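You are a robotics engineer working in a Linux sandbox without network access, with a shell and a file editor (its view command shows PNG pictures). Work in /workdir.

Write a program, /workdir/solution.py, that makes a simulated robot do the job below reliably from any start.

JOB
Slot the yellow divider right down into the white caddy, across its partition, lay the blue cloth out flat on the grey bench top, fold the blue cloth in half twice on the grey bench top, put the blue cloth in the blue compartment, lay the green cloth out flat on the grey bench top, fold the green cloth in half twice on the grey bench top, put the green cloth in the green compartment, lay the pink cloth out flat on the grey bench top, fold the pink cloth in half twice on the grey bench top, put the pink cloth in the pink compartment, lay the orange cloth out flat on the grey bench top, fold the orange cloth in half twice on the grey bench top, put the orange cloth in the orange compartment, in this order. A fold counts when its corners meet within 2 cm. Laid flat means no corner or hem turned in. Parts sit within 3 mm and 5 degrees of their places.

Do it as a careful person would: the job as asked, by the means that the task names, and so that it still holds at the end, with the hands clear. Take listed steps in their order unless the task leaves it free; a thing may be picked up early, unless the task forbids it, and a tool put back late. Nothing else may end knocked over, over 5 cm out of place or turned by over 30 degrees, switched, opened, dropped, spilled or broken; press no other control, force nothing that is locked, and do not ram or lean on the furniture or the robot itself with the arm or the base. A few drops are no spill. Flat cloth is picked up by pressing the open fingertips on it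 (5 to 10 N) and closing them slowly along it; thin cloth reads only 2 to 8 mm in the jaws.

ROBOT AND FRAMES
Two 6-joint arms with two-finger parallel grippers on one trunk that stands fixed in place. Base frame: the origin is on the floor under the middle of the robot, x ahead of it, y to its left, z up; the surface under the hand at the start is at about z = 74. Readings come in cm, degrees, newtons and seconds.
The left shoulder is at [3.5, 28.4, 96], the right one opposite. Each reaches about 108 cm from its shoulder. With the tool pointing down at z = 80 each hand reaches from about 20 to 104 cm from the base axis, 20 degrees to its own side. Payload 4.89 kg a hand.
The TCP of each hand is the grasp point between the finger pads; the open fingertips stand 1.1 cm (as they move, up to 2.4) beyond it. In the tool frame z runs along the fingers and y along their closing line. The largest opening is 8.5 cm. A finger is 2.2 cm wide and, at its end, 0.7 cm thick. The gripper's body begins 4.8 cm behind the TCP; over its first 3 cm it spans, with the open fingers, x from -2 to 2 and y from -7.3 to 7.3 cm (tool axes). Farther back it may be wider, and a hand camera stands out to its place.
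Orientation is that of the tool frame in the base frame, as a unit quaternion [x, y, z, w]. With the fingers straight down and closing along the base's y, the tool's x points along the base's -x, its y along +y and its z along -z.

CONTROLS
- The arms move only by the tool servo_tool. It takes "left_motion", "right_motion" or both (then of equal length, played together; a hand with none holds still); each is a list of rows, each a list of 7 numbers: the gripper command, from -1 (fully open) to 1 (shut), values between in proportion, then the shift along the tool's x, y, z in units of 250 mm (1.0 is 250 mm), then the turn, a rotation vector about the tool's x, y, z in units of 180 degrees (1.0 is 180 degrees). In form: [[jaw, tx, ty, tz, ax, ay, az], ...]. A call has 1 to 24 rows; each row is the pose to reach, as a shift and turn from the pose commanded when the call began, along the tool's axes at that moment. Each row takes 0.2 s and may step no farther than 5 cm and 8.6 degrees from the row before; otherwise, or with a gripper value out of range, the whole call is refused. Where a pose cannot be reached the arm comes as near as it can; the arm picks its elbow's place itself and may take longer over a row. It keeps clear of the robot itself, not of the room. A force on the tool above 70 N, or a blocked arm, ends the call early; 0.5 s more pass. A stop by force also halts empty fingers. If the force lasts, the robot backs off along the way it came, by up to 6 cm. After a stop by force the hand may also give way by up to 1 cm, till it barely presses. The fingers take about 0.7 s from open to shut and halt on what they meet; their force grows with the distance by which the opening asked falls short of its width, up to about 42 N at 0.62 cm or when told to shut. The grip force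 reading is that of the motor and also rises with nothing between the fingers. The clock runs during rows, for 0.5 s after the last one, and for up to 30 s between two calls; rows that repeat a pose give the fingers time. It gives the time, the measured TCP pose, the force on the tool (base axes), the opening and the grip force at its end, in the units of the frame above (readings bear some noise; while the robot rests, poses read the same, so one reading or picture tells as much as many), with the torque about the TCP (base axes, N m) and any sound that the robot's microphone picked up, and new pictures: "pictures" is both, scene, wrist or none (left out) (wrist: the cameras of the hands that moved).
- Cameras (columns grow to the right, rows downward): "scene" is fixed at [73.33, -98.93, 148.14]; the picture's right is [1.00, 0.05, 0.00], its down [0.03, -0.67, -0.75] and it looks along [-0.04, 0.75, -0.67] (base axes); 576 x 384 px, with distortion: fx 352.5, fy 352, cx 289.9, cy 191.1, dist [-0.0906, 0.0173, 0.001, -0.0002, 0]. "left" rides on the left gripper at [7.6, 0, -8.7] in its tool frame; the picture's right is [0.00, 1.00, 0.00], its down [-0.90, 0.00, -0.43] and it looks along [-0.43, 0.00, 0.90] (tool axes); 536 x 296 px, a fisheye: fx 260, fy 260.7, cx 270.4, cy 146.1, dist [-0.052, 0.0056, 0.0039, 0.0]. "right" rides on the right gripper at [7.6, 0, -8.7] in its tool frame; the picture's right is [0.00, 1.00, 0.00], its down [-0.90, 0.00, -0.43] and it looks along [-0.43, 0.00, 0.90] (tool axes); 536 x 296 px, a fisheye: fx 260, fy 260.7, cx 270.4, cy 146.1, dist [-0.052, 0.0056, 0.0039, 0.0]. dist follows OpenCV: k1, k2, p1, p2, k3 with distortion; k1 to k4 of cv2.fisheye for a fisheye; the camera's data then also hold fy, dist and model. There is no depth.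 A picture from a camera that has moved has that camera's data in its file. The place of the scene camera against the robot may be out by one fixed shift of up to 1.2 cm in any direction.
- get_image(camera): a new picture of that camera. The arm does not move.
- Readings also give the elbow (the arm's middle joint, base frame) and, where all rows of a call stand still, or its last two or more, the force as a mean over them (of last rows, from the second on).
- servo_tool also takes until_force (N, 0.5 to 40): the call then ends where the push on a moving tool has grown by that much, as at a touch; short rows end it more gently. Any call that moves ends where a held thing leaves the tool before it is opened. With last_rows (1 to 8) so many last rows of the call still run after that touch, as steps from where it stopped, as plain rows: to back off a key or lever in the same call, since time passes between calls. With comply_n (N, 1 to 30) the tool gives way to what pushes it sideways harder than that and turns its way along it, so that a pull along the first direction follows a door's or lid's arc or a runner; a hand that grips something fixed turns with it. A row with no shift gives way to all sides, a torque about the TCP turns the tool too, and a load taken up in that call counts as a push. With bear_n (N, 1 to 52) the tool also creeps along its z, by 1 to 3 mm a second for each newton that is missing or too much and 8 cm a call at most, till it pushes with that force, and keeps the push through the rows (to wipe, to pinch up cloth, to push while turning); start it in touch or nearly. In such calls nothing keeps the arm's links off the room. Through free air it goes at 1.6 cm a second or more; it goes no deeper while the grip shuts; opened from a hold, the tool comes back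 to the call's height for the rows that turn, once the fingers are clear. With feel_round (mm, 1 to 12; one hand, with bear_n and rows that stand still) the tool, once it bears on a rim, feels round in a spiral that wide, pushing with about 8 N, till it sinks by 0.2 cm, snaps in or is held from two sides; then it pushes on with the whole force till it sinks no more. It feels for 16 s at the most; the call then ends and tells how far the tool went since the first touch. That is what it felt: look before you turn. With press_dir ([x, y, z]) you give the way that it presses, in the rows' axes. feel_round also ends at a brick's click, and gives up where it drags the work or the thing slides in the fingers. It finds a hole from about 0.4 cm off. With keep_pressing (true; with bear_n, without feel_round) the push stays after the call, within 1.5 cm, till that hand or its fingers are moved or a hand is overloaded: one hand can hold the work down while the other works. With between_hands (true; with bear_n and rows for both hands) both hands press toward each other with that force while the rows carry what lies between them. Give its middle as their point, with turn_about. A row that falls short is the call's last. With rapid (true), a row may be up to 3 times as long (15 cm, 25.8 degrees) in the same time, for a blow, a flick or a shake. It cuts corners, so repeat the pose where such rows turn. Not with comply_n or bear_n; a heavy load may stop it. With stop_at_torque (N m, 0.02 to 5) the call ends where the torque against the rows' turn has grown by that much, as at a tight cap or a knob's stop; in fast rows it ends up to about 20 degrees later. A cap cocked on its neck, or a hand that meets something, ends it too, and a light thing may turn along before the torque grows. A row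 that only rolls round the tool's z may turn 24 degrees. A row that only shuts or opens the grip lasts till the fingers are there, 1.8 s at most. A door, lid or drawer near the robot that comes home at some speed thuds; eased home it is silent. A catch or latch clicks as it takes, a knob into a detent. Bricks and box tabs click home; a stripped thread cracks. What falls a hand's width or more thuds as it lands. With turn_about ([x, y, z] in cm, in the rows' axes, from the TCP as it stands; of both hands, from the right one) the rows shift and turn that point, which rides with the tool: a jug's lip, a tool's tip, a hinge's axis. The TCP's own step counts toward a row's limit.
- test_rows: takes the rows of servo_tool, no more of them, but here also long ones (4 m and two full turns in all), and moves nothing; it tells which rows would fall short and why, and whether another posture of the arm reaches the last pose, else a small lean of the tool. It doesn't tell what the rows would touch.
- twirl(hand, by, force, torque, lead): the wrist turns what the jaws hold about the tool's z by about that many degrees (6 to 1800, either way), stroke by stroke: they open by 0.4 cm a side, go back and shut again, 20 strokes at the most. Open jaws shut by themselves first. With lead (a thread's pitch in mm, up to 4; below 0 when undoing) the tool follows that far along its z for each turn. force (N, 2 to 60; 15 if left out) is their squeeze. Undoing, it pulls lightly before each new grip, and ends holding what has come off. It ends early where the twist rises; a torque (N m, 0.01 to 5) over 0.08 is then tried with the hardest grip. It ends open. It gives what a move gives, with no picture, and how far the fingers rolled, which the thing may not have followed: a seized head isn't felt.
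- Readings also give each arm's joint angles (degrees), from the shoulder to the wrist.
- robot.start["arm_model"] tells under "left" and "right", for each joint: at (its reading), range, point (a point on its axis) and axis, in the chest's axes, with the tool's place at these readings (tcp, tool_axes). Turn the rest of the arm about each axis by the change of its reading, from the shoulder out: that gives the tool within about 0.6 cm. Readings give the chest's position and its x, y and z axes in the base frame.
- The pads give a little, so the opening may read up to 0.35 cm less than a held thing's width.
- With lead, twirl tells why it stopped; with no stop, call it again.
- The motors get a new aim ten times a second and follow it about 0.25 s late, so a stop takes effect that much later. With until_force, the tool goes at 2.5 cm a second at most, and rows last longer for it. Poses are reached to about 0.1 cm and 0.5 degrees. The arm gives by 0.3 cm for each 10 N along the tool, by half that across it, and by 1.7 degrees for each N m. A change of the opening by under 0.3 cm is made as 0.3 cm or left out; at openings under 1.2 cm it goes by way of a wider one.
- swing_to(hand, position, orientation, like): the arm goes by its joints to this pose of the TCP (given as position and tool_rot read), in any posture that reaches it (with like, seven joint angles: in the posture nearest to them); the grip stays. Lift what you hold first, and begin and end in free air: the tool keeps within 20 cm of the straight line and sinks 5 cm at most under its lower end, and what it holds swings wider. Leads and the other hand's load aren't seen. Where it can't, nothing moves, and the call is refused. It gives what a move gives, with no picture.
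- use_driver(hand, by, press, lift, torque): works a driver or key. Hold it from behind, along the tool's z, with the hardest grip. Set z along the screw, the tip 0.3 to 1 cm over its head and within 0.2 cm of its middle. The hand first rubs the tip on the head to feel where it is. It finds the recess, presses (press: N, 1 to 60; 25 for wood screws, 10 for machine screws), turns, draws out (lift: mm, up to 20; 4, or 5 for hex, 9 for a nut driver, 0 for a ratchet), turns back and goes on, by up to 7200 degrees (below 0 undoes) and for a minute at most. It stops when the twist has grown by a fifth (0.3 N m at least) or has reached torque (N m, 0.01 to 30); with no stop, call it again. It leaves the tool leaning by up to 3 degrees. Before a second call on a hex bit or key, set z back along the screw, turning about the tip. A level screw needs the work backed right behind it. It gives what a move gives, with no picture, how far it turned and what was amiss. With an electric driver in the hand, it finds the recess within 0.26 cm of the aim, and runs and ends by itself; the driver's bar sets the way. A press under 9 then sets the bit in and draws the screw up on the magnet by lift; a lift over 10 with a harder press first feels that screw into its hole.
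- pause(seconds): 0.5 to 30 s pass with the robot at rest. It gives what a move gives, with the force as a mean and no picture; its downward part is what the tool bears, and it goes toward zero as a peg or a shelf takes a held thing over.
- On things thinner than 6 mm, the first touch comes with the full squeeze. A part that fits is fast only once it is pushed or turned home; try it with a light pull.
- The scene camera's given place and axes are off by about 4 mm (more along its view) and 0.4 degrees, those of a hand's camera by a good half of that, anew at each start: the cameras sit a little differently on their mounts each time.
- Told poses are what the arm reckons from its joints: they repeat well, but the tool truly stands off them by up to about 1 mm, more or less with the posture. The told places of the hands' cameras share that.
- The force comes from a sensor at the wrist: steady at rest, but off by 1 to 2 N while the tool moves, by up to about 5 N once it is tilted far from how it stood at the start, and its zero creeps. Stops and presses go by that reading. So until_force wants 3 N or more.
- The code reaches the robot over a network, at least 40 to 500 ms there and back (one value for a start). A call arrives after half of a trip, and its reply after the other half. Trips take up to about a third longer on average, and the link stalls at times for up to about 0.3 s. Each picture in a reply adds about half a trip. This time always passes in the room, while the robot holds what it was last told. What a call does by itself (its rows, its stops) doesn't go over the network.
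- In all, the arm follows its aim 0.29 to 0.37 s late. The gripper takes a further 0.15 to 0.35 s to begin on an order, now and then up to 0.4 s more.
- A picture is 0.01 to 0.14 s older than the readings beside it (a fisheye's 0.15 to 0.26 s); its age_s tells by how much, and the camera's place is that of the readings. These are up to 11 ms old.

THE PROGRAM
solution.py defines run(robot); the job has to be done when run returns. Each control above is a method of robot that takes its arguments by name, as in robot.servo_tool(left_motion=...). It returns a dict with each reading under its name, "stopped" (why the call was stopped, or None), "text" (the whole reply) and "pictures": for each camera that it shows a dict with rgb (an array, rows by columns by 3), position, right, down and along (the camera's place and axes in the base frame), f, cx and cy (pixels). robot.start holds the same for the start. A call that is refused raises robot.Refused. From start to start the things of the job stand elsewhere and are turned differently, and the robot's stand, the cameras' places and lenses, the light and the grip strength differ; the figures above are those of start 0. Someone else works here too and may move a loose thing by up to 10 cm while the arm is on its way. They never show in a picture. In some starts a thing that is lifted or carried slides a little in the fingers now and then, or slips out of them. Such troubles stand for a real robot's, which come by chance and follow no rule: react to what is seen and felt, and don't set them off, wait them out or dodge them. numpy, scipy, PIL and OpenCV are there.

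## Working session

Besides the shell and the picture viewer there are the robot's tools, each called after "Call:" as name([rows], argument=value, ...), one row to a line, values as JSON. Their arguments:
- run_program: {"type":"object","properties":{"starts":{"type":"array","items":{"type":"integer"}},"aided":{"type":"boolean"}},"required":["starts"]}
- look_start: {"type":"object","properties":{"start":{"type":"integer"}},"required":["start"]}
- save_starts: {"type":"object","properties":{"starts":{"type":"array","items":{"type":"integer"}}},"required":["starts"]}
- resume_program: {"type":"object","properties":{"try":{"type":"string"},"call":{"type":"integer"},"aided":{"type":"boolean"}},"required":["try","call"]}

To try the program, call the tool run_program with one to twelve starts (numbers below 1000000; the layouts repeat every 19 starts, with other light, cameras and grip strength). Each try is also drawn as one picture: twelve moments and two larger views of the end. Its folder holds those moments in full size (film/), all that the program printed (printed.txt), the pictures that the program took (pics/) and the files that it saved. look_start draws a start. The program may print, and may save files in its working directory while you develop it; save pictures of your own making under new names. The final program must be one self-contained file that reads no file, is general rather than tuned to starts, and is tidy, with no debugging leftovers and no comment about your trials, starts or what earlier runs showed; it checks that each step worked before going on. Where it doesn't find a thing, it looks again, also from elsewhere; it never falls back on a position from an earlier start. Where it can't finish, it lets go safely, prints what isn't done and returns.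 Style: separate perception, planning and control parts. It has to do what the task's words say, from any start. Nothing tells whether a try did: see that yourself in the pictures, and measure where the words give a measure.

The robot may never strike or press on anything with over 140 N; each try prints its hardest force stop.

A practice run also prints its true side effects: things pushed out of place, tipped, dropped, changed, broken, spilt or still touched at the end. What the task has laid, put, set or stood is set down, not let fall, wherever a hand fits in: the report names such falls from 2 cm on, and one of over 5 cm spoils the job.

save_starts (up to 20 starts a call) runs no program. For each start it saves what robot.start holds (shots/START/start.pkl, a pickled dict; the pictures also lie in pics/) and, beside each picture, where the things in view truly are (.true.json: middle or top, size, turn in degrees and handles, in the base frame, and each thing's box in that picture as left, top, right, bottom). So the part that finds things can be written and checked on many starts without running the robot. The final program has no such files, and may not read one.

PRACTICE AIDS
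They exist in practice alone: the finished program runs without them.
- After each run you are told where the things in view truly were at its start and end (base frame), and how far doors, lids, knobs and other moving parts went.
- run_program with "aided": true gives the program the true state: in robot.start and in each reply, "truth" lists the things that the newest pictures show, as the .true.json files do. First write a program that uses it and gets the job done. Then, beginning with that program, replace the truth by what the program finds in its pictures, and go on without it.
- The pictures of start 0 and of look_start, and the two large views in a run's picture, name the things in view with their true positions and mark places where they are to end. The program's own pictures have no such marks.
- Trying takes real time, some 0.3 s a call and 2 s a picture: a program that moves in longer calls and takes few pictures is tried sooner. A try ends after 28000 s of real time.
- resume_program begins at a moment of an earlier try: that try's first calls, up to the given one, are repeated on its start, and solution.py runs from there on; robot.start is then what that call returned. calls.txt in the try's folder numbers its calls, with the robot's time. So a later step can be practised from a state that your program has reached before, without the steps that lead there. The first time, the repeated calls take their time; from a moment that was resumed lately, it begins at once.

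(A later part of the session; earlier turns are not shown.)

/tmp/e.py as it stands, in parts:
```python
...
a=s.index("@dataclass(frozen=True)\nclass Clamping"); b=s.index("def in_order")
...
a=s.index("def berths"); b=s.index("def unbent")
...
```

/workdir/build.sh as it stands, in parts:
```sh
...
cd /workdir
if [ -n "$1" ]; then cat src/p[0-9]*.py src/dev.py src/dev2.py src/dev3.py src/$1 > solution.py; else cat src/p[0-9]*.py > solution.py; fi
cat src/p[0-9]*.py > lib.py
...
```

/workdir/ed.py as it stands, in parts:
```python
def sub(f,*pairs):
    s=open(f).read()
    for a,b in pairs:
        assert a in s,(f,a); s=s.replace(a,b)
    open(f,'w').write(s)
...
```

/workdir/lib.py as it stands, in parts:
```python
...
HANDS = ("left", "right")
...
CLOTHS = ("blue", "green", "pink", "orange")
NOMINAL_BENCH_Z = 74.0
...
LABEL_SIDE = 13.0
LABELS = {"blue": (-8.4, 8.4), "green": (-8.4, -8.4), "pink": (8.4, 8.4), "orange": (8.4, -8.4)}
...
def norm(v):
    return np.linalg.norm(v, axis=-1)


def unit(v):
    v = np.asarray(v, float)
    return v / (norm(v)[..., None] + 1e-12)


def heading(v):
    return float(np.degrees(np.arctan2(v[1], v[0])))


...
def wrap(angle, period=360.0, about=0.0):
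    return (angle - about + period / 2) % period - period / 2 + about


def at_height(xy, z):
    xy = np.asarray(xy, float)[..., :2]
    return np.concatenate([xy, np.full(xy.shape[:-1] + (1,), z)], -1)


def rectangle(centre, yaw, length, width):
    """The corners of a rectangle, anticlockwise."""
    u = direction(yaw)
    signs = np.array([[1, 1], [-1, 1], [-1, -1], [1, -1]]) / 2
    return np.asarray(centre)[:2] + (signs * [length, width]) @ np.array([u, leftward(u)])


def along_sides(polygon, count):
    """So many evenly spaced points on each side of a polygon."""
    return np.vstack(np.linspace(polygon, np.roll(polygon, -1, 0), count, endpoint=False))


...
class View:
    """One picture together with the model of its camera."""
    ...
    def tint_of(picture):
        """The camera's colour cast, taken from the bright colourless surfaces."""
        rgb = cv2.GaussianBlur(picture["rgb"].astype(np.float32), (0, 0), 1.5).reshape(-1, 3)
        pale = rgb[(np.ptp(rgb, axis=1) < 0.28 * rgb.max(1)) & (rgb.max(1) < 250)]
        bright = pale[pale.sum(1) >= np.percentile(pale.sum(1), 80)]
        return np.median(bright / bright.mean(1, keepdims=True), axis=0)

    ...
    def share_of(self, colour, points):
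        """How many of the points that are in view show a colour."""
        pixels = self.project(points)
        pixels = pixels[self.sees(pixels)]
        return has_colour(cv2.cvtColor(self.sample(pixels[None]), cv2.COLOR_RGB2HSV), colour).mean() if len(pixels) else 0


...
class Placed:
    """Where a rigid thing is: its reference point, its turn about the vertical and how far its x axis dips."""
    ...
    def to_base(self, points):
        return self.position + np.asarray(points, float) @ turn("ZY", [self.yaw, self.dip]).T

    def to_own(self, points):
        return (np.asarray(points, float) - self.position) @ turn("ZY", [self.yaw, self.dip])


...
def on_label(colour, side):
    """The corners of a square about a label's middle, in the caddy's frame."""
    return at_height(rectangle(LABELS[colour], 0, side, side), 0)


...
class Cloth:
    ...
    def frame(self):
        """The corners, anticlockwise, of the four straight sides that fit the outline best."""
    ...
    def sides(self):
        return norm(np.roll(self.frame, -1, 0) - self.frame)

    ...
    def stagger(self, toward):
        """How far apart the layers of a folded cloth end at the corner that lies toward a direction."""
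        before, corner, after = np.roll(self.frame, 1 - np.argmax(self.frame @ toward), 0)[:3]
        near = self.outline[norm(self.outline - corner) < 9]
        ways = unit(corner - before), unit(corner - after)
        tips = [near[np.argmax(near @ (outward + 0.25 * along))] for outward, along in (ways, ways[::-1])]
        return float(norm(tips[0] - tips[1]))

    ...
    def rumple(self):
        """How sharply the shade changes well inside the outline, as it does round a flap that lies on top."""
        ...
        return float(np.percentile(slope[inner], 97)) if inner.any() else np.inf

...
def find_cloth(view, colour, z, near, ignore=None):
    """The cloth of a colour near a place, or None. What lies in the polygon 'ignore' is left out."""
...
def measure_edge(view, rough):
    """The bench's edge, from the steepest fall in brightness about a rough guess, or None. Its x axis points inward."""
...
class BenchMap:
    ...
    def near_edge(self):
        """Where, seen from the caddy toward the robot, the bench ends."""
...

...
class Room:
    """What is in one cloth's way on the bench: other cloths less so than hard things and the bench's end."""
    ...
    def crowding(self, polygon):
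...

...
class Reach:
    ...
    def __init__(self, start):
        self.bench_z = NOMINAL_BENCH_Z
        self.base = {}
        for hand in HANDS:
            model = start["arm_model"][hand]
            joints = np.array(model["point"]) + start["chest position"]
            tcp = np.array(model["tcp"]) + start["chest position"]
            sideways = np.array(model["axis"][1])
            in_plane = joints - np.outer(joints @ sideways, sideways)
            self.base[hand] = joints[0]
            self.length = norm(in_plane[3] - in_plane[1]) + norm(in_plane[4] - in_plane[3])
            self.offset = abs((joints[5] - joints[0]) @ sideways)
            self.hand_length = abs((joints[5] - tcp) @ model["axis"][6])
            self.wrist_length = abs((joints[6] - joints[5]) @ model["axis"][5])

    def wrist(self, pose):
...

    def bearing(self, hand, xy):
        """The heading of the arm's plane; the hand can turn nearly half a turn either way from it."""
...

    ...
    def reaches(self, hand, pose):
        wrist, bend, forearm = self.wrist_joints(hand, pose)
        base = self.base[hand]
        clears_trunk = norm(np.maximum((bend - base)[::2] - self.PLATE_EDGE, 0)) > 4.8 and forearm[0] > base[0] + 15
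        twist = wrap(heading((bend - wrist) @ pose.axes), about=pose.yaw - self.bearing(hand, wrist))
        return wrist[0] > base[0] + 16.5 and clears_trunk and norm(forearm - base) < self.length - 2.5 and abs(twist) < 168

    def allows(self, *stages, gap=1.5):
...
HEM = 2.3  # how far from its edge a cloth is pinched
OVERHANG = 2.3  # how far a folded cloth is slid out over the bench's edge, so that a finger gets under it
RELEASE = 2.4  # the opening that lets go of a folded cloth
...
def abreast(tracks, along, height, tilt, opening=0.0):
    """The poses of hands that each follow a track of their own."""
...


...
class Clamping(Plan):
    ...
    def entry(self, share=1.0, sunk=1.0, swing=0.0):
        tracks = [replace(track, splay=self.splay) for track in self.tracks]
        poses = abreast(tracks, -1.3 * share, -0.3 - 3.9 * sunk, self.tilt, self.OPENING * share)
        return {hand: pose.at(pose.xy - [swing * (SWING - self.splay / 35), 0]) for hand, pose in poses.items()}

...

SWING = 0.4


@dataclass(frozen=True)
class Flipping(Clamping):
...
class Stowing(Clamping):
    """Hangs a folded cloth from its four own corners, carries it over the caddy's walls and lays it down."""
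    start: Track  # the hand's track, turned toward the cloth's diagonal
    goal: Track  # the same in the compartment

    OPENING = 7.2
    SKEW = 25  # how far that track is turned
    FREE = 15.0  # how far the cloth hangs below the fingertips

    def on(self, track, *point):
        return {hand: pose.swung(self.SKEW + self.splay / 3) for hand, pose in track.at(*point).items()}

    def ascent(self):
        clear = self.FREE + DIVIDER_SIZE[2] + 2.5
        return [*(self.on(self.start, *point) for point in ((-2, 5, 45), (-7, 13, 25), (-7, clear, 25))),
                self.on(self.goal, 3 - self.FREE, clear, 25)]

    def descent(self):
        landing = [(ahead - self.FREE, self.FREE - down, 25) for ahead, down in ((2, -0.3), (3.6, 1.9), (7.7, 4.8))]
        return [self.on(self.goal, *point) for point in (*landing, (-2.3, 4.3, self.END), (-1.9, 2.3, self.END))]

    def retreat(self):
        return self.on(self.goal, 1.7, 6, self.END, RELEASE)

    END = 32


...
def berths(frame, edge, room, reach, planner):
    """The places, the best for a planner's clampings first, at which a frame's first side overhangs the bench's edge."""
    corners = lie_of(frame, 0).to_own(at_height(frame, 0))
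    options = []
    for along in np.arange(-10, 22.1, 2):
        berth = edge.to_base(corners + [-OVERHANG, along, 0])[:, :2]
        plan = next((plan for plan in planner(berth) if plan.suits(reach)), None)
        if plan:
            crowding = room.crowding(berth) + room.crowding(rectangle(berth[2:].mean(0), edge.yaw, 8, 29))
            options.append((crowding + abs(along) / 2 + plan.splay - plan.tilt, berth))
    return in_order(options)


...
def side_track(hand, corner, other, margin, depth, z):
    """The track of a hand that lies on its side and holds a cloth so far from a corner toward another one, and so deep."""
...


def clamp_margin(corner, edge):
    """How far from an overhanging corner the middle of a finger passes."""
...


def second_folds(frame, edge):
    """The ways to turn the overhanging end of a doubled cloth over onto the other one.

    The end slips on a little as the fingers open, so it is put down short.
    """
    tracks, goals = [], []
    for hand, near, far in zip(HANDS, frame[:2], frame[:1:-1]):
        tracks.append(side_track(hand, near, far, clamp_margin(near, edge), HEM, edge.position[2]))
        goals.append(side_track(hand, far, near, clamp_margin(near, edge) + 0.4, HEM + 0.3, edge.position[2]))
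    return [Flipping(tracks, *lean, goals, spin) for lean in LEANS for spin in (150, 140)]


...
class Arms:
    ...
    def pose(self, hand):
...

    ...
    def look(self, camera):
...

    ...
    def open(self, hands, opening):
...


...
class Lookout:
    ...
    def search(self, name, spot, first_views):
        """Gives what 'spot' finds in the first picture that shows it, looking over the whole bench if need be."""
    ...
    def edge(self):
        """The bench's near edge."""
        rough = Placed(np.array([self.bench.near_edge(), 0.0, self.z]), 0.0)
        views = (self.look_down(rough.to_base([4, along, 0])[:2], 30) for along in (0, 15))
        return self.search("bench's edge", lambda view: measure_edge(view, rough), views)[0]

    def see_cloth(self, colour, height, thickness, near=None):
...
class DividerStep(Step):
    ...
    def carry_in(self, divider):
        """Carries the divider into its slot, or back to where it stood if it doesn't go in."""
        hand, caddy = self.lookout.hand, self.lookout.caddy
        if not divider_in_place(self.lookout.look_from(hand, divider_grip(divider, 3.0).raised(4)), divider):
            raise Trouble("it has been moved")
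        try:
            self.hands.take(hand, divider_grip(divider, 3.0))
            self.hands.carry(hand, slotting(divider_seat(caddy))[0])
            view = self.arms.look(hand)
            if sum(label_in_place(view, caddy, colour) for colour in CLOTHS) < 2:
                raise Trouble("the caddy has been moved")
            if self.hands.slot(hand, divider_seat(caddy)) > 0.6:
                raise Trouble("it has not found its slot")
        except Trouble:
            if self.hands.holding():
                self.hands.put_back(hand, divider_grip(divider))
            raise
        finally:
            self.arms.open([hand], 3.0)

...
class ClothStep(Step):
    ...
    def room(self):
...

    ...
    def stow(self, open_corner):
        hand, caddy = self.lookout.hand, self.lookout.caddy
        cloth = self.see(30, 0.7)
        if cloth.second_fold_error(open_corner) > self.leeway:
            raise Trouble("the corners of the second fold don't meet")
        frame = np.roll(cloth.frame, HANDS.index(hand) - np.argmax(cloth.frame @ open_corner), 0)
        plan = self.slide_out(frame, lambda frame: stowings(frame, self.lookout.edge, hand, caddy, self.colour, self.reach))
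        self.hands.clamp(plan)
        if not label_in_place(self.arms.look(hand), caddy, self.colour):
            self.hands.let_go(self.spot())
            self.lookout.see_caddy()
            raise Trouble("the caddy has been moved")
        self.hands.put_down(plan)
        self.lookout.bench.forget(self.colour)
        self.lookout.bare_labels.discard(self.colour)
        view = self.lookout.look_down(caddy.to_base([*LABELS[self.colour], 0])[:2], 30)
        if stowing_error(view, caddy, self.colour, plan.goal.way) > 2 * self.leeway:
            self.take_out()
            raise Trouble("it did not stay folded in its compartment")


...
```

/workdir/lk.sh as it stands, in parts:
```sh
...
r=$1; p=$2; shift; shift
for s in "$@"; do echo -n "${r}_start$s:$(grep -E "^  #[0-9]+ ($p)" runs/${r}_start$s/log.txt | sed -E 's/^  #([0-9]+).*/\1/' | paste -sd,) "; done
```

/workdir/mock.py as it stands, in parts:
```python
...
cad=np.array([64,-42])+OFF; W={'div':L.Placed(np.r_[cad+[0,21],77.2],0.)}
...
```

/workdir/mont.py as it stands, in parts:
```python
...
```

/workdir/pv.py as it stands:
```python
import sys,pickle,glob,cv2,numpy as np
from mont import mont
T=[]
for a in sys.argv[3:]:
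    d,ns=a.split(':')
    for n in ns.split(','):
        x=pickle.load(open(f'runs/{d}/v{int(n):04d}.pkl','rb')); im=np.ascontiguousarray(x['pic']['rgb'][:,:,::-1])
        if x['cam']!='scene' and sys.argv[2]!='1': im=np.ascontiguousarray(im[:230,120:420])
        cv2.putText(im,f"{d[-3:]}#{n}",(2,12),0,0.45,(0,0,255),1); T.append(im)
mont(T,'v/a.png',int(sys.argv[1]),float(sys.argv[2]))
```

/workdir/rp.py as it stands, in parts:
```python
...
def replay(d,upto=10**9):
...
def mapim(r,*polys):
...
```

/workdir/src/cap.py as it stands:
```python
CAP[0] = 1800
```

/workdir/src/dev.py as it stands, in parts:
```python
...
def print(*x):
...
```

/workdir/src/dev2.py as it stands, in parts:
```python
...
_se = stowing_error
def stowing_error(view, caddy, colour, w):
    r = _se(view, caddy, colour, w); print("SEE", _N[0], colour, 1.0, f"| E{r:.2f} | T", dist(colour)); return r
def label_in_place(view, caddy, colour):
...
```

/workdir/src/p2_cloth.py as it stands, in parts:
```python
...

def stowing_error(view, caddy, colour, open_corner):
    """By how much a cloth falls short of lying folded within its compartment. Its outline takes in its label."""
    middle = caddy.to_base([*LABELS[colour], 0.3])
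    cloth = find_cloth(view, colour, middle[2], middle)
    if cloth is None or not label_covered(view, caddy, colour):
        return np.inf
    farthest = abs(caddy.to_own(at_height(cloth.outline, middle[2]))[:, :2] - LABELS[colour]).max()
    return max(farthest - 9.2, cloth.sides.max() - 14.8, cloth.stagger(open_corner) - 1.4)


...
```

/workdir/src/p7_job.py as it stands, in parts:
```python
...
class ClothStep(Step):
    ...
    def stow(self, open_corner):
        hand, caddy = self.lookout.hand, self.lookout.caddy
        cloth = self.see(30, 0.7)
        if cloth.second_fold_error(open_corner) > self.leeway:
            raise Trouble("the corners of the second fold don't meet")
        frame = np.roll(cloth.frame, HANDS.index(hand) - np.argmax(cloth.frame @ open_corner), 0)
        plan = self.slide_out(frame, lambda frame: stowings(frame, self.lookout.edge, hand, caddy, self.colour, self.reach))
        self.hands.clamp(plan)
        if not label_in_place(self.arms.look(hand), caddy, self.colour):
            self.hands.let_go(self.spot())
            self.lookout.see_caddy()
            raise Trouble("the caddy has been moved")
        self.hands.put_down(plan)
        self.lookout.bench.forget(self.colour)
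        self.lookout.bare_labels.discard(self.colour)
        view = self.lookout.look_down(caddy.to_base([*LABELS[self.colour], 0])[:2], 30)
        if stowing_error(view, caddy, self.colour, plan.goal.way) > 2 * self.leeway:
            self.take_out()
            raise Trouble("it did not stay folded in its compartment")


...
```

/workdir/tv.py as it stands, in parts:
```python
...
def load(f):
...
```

```bash
cd /workdir && for s in 229 209 222; do grep -E "^  #[0-9]+ [0-9]+s " runs/045_start$s/log.txt | tail -4 | head -3 | cut -d'|' -f2- | cut -c1-60 | tr '\n' ' '; echo; done; for s in 215 220 227 213 229; do echo $s; grep -E " test .*fall short" runs/045_start$s/log.txt | sed -E 's/.*test [0-9]+ //; s/short by.*//' | cut -c1-150| sort | uniq -c | sort -rn | head -3; done; python3 pv.py 3 0.8 045_start229:97,99,101,106 045_start209:106 045_start211:107 045_start209:97,99 045_start222:168
```

```text
 r [51.94, -24.2, 78.97] F[-1.4, -1.2, -0.5] w0.39 g23.0  r [51.94, -24.19, 78.97] F[-1.38, -1.38, -0.92] w2.44 g0.1  r [48.91, -22.29, 83.15] F[-2.2, -1.6, -1.7] w2.39 g0.1 
 r [52.1, -28.6, 78.94] F[0.8, -0.1, 0.9] w0.41 g34.1  r [52.09, -28.61, 78.95] F[0.76, -0.1, 0.26] w2.41 g0.0  r [48.7, -27.49, 83.24] F[0.7, 0.7, 0.2] w2.41 g0.0 
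 r [58.36, -22.21, 79.06] F[0.1, 0.5, 1.1] w0.4 g33.7  r [58.35, -22.22, 79.04] F[0.22, 0.78, 1.14] w2.39 g0.0  r [55.07, -21.01, 83.31] F[1.0, 0.7, -0.1] w2.39 g0.0 
215
220
227
213
229Traceback (most recent call last):
  File "/workdir/pv.py", line 7, in <module>
    x=pickle.load(open(f'runs/{d}/v{int(n):04d}.pkl','rb')); im=np.ascontiguousarray(x['pic']['rgb'][:,:,::-1])
                  ~~~~^^^^^^^^^^^^^^^^^^^^^^^^^^^^^^^^^^^^
FileNotFoundError: [Errno 2] No such file or directory: 'runs/045_start229/v0097.pkl'
```

View /workdir/v/a.png

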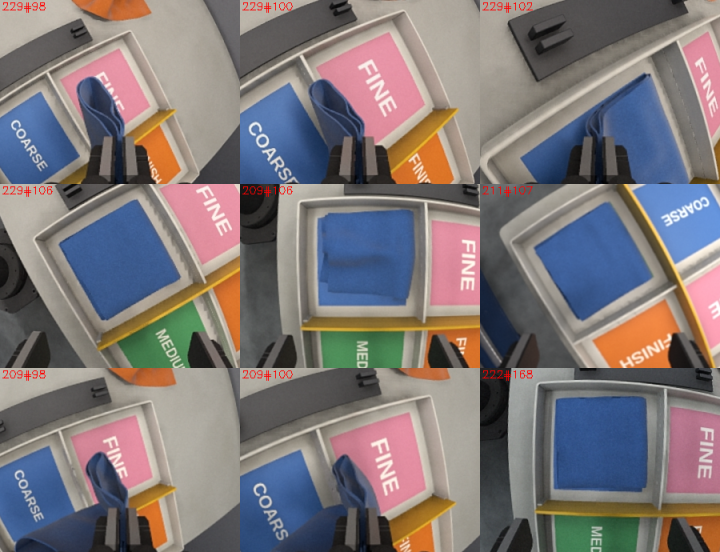

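```bash
cd /workdir; python3 pv.py 3 0.8 045_start229:98,100,102,106 045_start209:106 045_start211:107 045_start209:98,100 045_start222:168; grep -h -o -E "^L[0-9.]+" runs/045_start2{29,09,11,22,16}/log.txt | tr '\n' ' '
```

```text
L1.00 L1.00 L0.47 L0.42 L1.00 L1.00 L1.00 L0.45 L0.47 L1.00 L1.00 L1.00 L0.45 L0.50 L0.80 L1.00 L1.00 L0.45 L0.47 L1.00 L1.00 L0.45 L0.47 L1.00 L1.00 L0.45 L0.47 L1.00 L1.00 L1.00 L0.47 L0.47 L1.00 
```

View /workdir/v/a.png

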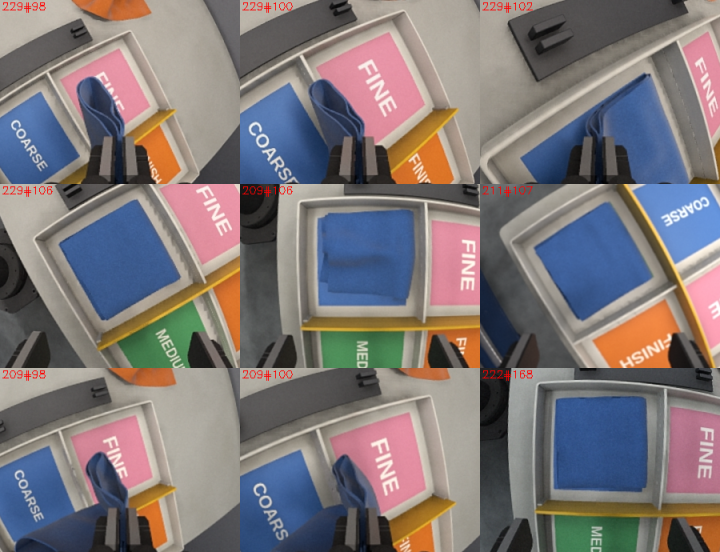

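```bash
cd /workdir && cat rp.py | head -30; grep -n -A6 "^def label_in_place\|^def label_covered\|^def divider_in_place\|def behind_fingers" src/p1_percep.py
```

```text
import pickle,glob,sys
from lib import *
from mont import mont
def replay(d,upto=10**9):
    fs=[f for f in sorted(glob.glob(f'runs/{d}/v*.pkl')) if int(f[-8:-4])<=upto]; b=BenchMap(); tint={}
    c=np.array(pickle.load(open(fs[0],'rb'))['truth']['white cloth caddy']['centre'])
    b.solids['caddy']=rectangle(c,0,36,36); b.solids['stand']=rectangle(c+[0,21,0],0,*STAND_SIZE)
    for f in fs:
        x=pickle.load(open(f,'rb')); v=View(x['pic'],tint.setdefault(x['cam'],View.tint_of(x['pic'])))
        if 'look_down' in x['who']: b.update(v,74)
    R=Reach(pickle.load(open('shots/0/start.pkl','rb')))
    return b,v,x['truth'],R
def mapim(r,*polys):
    im=np.dstack([np.uint8(255-80*r.hindrance)]*3); im=cv2.resize(im,None,fx=3,fy=3,interpolation=0)
    for p in polys: cv2.polylines(im,[np.int32(((p-r.bench.xy[0,0])/0.5*3+1)[:,::-1])],True,(0,0,255))
    return np.ascontiguousarray(im[150:660,270:780][::-1,::-1])
55:    def behind_fingers(self, pixels):
56-        """Which pixels of a hand's camera the wide open fingers cover."""
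57-        u, v = np.moveaxis((pixels - [self.data["cx"], self.data["cy"]]) / self.data["f"], -1, 0)
58-        covered = (v > 0.5) | (v > 0.13) & (abs(u) > 0.28) & (abs(u) < 0.25 + 1.8 * v)
59-        return covered & (self.data["model"] == "fisheye")
60-
61-    def sample(self, pixels):
--
253:def label_in_place(view, caddy, colour):
254-    return view.share_of(colour, caddy.to_base(along_sides(on_label(colour, LABEL_SIDE - 1.6), 10))) > 0.76
255-
256-
257:def label_covered(view, caddy, colour):
258-    """Whether a cloth of the label's own colour hides its lettering."""
259-    points = np.vstack([along_sides(on_label(colour, side), 10) for side in (1, 3, 5, 7)])
260-    return view.share_of(colour, caddy.to_base(points)) > 0.96
261-
262-
263-DIVIDER_ENDS = np.array([[-13.0, 0.0, 0.0], [13.0, 0.0, 0.0]])
--
283:def divider_in_place(view, divider):
284-    crest = np.linspace(*DIVIDER_ENDS, 40) + [0, 0, DIVIDER_SIZE[2] / 2]
285-    return max(view.share_of("yellow", divider.to_base(crest + [0, aside, 0])) for aside in (-0.3, 0, 0.3)) > 0.6
286-
287-
288-def measure_divider(views, divider, leeway=(5, 5, 1, 10, 0.001), reaches=(8, 3)):
289-    """Fits the divider's silhouette."""
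```

```bash
cd /workdir && cat > t29.py <<'E'
from rp import *
ims=[]
for d,n in (("045_start215",72),("045_start220",82),("045_start227",78)):
    b,v,T,R=replay(d,n); print(d,b.near_edge()); ims.append(mapim(Room(b,"blue"),rectangle((50,0),0,0.5,0.5)))
cv2.imwrite("v/a.png",cv2.resize(np.hstack(ims),None,fx=0.6,fy=0.6))
E
python3 t29.py; grep -E "SLOT|another|^PLAN|^SEE" runs/045_start215/log.txt | cut -c1-140
```

```text
045_start215 42.0
045_start220 42.0
045_start227 47.0
The divider needs another go: stopped in row 5 (right hand): the held thing left the tool; the commanded pose is now the measured one.
VAR SLOT 0.1 105.3
SEE 59 blue 0.15 | t139 0.36
PLAN 59 [('l', 61.3, 25.0, -144.2, 18.0), ('r', 48.6, 22.7, -12.3, 18.0)] | 2 way180   d4
SEE 71 blue 0.15 | t180 u2.79 | T [25.6 20.5 24.1 20.3 32.4 31.9] [0.2 0.1 1.3 2.6] 0.87 top2.9
PLAN 71 [('l', 54.7, 21.0, -92.8, 0.0), ('r', 53.8, 0.7, 92.9, 0.0)] | st177/-177
SEE 76 blue 0.15 | t191 u-0.06 | T [25.6 25.1 24.5 25.1 35.9 35.1] [0.2 0.1 0.1 0.3] 0.97 top1.2
PLAN 76 [('l', 64.2, 21.6, -89.4, 0.0), ('r', 64.5, 1.1, 90.6, 0.0)] | st1
SEE 81 blue 0.15 | t203 u-0.30 | T [25.6 25.3 24.9 25.2 36.1 35.3] [0.2 0.1 0.1 0.4] 0.98 top1.2
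PLAN 81 [('l', 60.7, 22.0, -90.0, 0.0), ('r', 60.7, 0.4, 90.0, 0.0)] | 2 way0  t35 
SEE 91 blue 0.4 | t227 [25.6 12.8 25.5 12.2] d0.2 | T [25.5 0.6 25.1 0.6 25.7 24.9] [0.1 0.8 0.9 0.7] 0.52 top1.4
PLAN 93 [('r', 58.5, 9.5, -0.8, 0.0)] | slide91
SEE 99 blue 0.4 | t244 [25.3 12.7 24.7 12.4] d0.3 | T [24.8 0.4 25.0 0.1 25.0 24.8] [-1.6  0.8  0.9  0.4] 0.5 top1.3
PLAN 99 [('l', 41.1, 22.0, 5.6, -0.0), ('r', 41.1, 14.2, -7.8, 0.0)] | clamp60/0 y18 140
```

View /workdir/v/a.png

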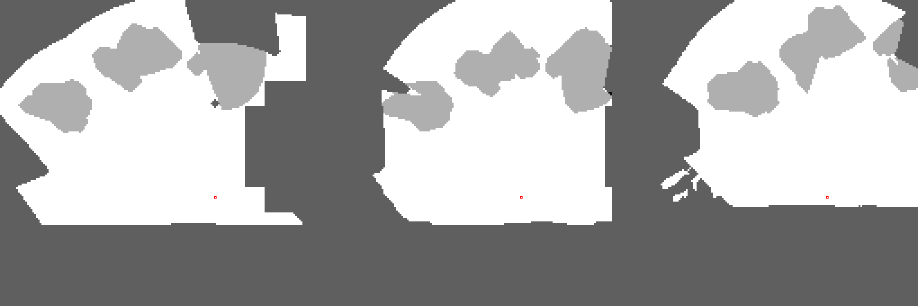

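```bash
cd /workdir && cat > /tmp/e.py <<'E'
from ed import *
sub("src/p3_plan.py",
('''        self.bench_z = NOMINAL_BENCH_Z
''','''        self.bench_x, self.bench_z = 0.0, NOMINAL_BENCH_Z  # the bench's near edge
'''),
('''        twist = wrap(heading((bend - wrist) @ pose.axes), about=pose.yaw - self.bearing(hand, wrist))
        return wrist[0] > base[0] + 16.5 and clears_trunk and norm(forearm - base) < self.length - 2.5 and abs(twist) < 168
''','''        clears_bench = norm(np.maximum([self.bench_x - forearm[0], forearm[2] - self.bench_z], 0)) > 8.3
        twist = wrap(heading((bend - wrist) @ pose.axes), about=pose.yaw - self.bearing(hand, wrist))
        return (clears_trunk and clears_bench and wrist[0] > base[0] + 16.5 and norm(forearm - base) < self.length - 2.5
                and abs(twist) < 168)
'''))
sub("src/p6_hands.py",('''        return self.search("bench's edge", lambda view: measure_edge(view, rough), views)[0]
''','''        edge, _ = self.search("bench's edge", lambda view: measure_edge(view, rough), views)
        self.reach.bench_x = edge.position[0]
        return edge
'''))
f="src/p4_clothplan.py"
sub(f,("room.crowding(berth) + room.crowding(rectangle(berth[2:].mean(0), edge.yaw, 8, 29))","room.crowding(berth + [2 * OVERHANG, 0]) + room.crowding(rectangle(berth[2:].mean(0), edge.yaw, 8, 29))"),
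("abreast(tracks, -1.3 * share, -0.3","abreast(tracks, -share * (self.tilt - 34) / 20, -0.3"),
("swing * (SWING - self.splay / 35)","swing * (0.4 - self.splay / 35)"),("SWING = 0.4\n\n\n",""),
("SKEW = 25 ","SKEW = 27 "),("(-2.3, 4.3, self.END), (-1.9, 2.3, self.END)","(-2.3, 4.3, 30), (-1.9, 2.3, 30)"),("1.7, 6, self.END, RELEASE)\n\n    END = 32\n","1.7, 6, 30, RELEASE)\n"),
('''    tracks, goals = [], []
    for hand, near, far in zip(HANDS, frame[:2], frame[:1:-1]):
        tracks.append(side_track(hand, near, far, clamp_margin(near, edge), HEM, edge.position[2]))
        goals.append(side_track(hand, far, near, clamp_margin(near, edge) + 0.4, HEM + 0.3, edge.position[2]))
''','''    depth = min(HEM, norm(frame[1] - frame[0]) / 2 - 3.75)
    tracks, goals = [], []
    for hand, near, far in zip(HANDS, frame[:2], frame[:1:-1]):
        tracks.append(side_track(hand, near, far, clamp_margin(near, edge), depth, edge.position[2]))
        goals.append(side_track(hand, far, near, clamp_margin(near, edge) + 0.6, depth + 0.3, edge.position[2]))
'''))
sub("src/p7_job.py",('''        if not label_in_place(self.arms.look(hand), caddy, self.colour):
''','''        view = self.arms.look(hand)
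        if not any(label_in_place(view, caddy, colour) for colour in CLOTHS):
'''))
sub("src/dev2.py",('''def label_in_place(view, caddy, colour):
    print(f"L{view.share_of(colour, caddy.to_base(along_sides(on_label(colour, LABEL_SIDE - 1.6), 10))):.2f}"); return True''',
'''_lp = label_in_place
def label_in_place(view, caddy, colour):
    print(f"  L{view.share_of(colour, caddy.to_base(along_sides(on_label(colour, LABEL_SIDE - 1.6), 10))):.2f}"); return _lp(view, caddy, colour)'''))
E
PYTHONPATH=. python3 /tmp/e.py && ./build.sh cap.py && for l in 0 3 9 6 18 17 2; do echo L$l; python3 mock.py $l 2>&1 | grep -E "clock|Error|line"; grep -E "^PLAN.*clamp|^VAR|another go|Giving|done" /tmp/mock/log.txt | sed 's/PLAN.*| clamp//' | tr '\n' ';' | cut -c1-400; echo; done
cat > t30.py <<'E'
from lib import *
import pickle,sys,glob
for a in sys.argv[1:]:
    d,n,*col=a.split(":"); col=(col or ["blue"])[0]
    x=pickle.load(open(f"runs/{d}/v{int(n):04d}.pkl","rb")); x0=pickle.load(open(f"runs/{d}/v0003.pkl","rb")); v=View(x["pic"],View.tint_of(x0["pic"]))
    t=x["truth"]["white cloth caddy"]; cad=Placed(at_height(t["centre"],74.45),t["yaw"]+90); mid=cad.to_base([*LABELS[col],0.3]); c=find_cloth(v,col,mid[2],mid)
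    w=unit(np.mean(x["truth"][col+" cloth"]["own_corners"],0)[:2]-mid[:2])
    print(a,"far",abs(cad.to_own(at_height(c.outline,mid[2]))[:,:2]-LABELS[col]).max().round(1),c.sides.round(1),"st",round(c.stagger(w),1),"rum",round(c.rumple(),2),"area",round(c.area))
E
python3 t30.py 045_start229:106 045_start222:168 045_start209:106 044_start209:102 044_start211:100 044_start216:91 044_start220:91 044_start222:86 044_start227:94
```

```text
L0
clock 764.5
VAR SLOT -0.4 58.6;60/0 y-0 150;60/0 y0 to147;60/0 y0 150;60/0 y0 to-123;60/0 y-0 150;60/0 y0 to147;60/0 y-0 150;60/0 y0 to-123;The job is done.;

L3
clock 767.2
VAR SLOT -0.4 58.8;48/22 y-0 150;52/15 y4 to57;48/22 y0 150;52/15 y4 to-123;48/22 y-0 150;52/15 y4 to147;48/22 y-0 150;52/15 y4 to-124;The job is done.;

L9
clock 756.7
VAR SLOT -0.4 58.8;52/15 y2 150;54/0 y6 to57;52/15 y2 150;54/0 y6 to-123;52/15 y2 150;54/0 y6 to147;52/15 y2 150;54/0 y6 to-124;The job is done.;

L6
clock 748.6
VAR SLOT -0.4 58.2;60/0 y8 150;60/0 y8 to146;60/0 y8 150;60/0 y8 to-123;60/0 y8 150;60/0 y8 to147;60/0 y8 150;60/0 y8 to-123;The job is done.;

L18
clock 693.8
VAR SLOT -0.4 58.8;60/0 y-2 150;60/0 y0 to147;60/0 y0 150;60/0 y0 to-123;60/0 y-0 150;60/0 y0 to147;60/0 y-0 150;60/0 y0 to-123;The job is done.;

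L17
clock 676.6
VAR SLOT -0.4 58.8;54/8 y-0 150;54/0 y6 to57;54/8 y0 150;54/0 y4 to-123;54/8 y-0 150;54/0 y4 to147;54/8 y-0 150;54/8 y4 to-124;The job is done.;

L2
clock 699.0
VAR SLOT -0.4 58.8;60/0 y-0 150;60/0 y0 to57;60/0 y0 150;60/0 y0 to-123;60/0 y-0 150;60/0 y0 to147;60/0 y-0 150;60/0 y0 to-124;The job is done.;

045_start229:106 far 6.8 [12.9 12.9 12.9 12.9] st 0.6 rum 0.06 area 166
045_start222:168 far 7.4 [13.  13.5 13.7 12.7] st 0.6 rum 0.07 area 174
045_start209:106 far 7.6 [13.  13.1 13.9 13.9] st 1.9 rum 0.2 area 179
044_start209:102 far 8.4 [15.  13.  13.4 12.6] st 0.7 rum 0.08 area 177
044_start211:100 far 9.2 [14.3 12.  15.9 12.9] st 3.0 rum 0.12 area 178
044_start216:91 far 8.6 [13.  13.2 14.8 14.7] st 1.7 rum 0.08 area 190
044_start220:91 far 8.5 [14.9 12.5 13.8 12.6] st 0.5 rum 0.06 area 178
044_start222:86 far 8.6 [14.1 14.5 15.2 13.8] st 3.0 rum 0.1 area 202
044_start227:94 far 8.7 [13.8 14.6 15.5 13. ] st 1.9 rum 0.06 area 197
```

```bash
cd /workdir && cat > /tmp/e.py <<'E'
from ed import *
sub("src/p2_cloth.py",("def stowing_error(view, caddy, colour, open_corner):","def stowing_error(view, caddy, colour):"),
("max(farthest - 9.2, cloth.sides.max() - 14.8, cloth.stagger(open_corner) - 1.4)","max(farthest - 9.5, cloth.sides.max() - 15.6, 5 * (cloth.rumple() - 0.28))"))
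sub("src/p7_job.py",("stowing_error(view, caddy, self.colour, plan.goal.way)","stowing_error(view, caddy, self.colour)"))
sub("src/dev2.py",("def stowing_error(view, caddy, colour, w):","def stowing_error(view, caddy, colour):"),("_se(view, caddy, colour, w)","_se(view, caddy, colour)"))
E
PYTHONPATH=. python3 /tmp/e.py; echo "CAP[0] = 3000" > src/cap.py; ./build.sh cap.py && python3 mock.py 4 bad && grep -E "^VAR|another go|Giving|done" /tmp/mock/log.txt; cat lg.sh; cp -r src old/src_046
```

```text
clock 1118.6
VAR SLOT -0.4 59.0
The pink cloth needs another go: it did not stay folded in its compartment.
The pink cloth needs another go: the corners of the first fold don't meet.
The job is done.
#!/bin/bash
awk -v a=$2 -v b=$3 '{n=substr($1,2)+0} /^  #/ && n>=a && n<=b && $2!="test"' runs/$1/log.txt | sed 's/ [0-9]*s t=/ /; s/[a-z_]*>\([a-z_]\)/\1/g; s/ g[0-9.]*//g; s/, / /g' | cut -c1-${4:-170}
```

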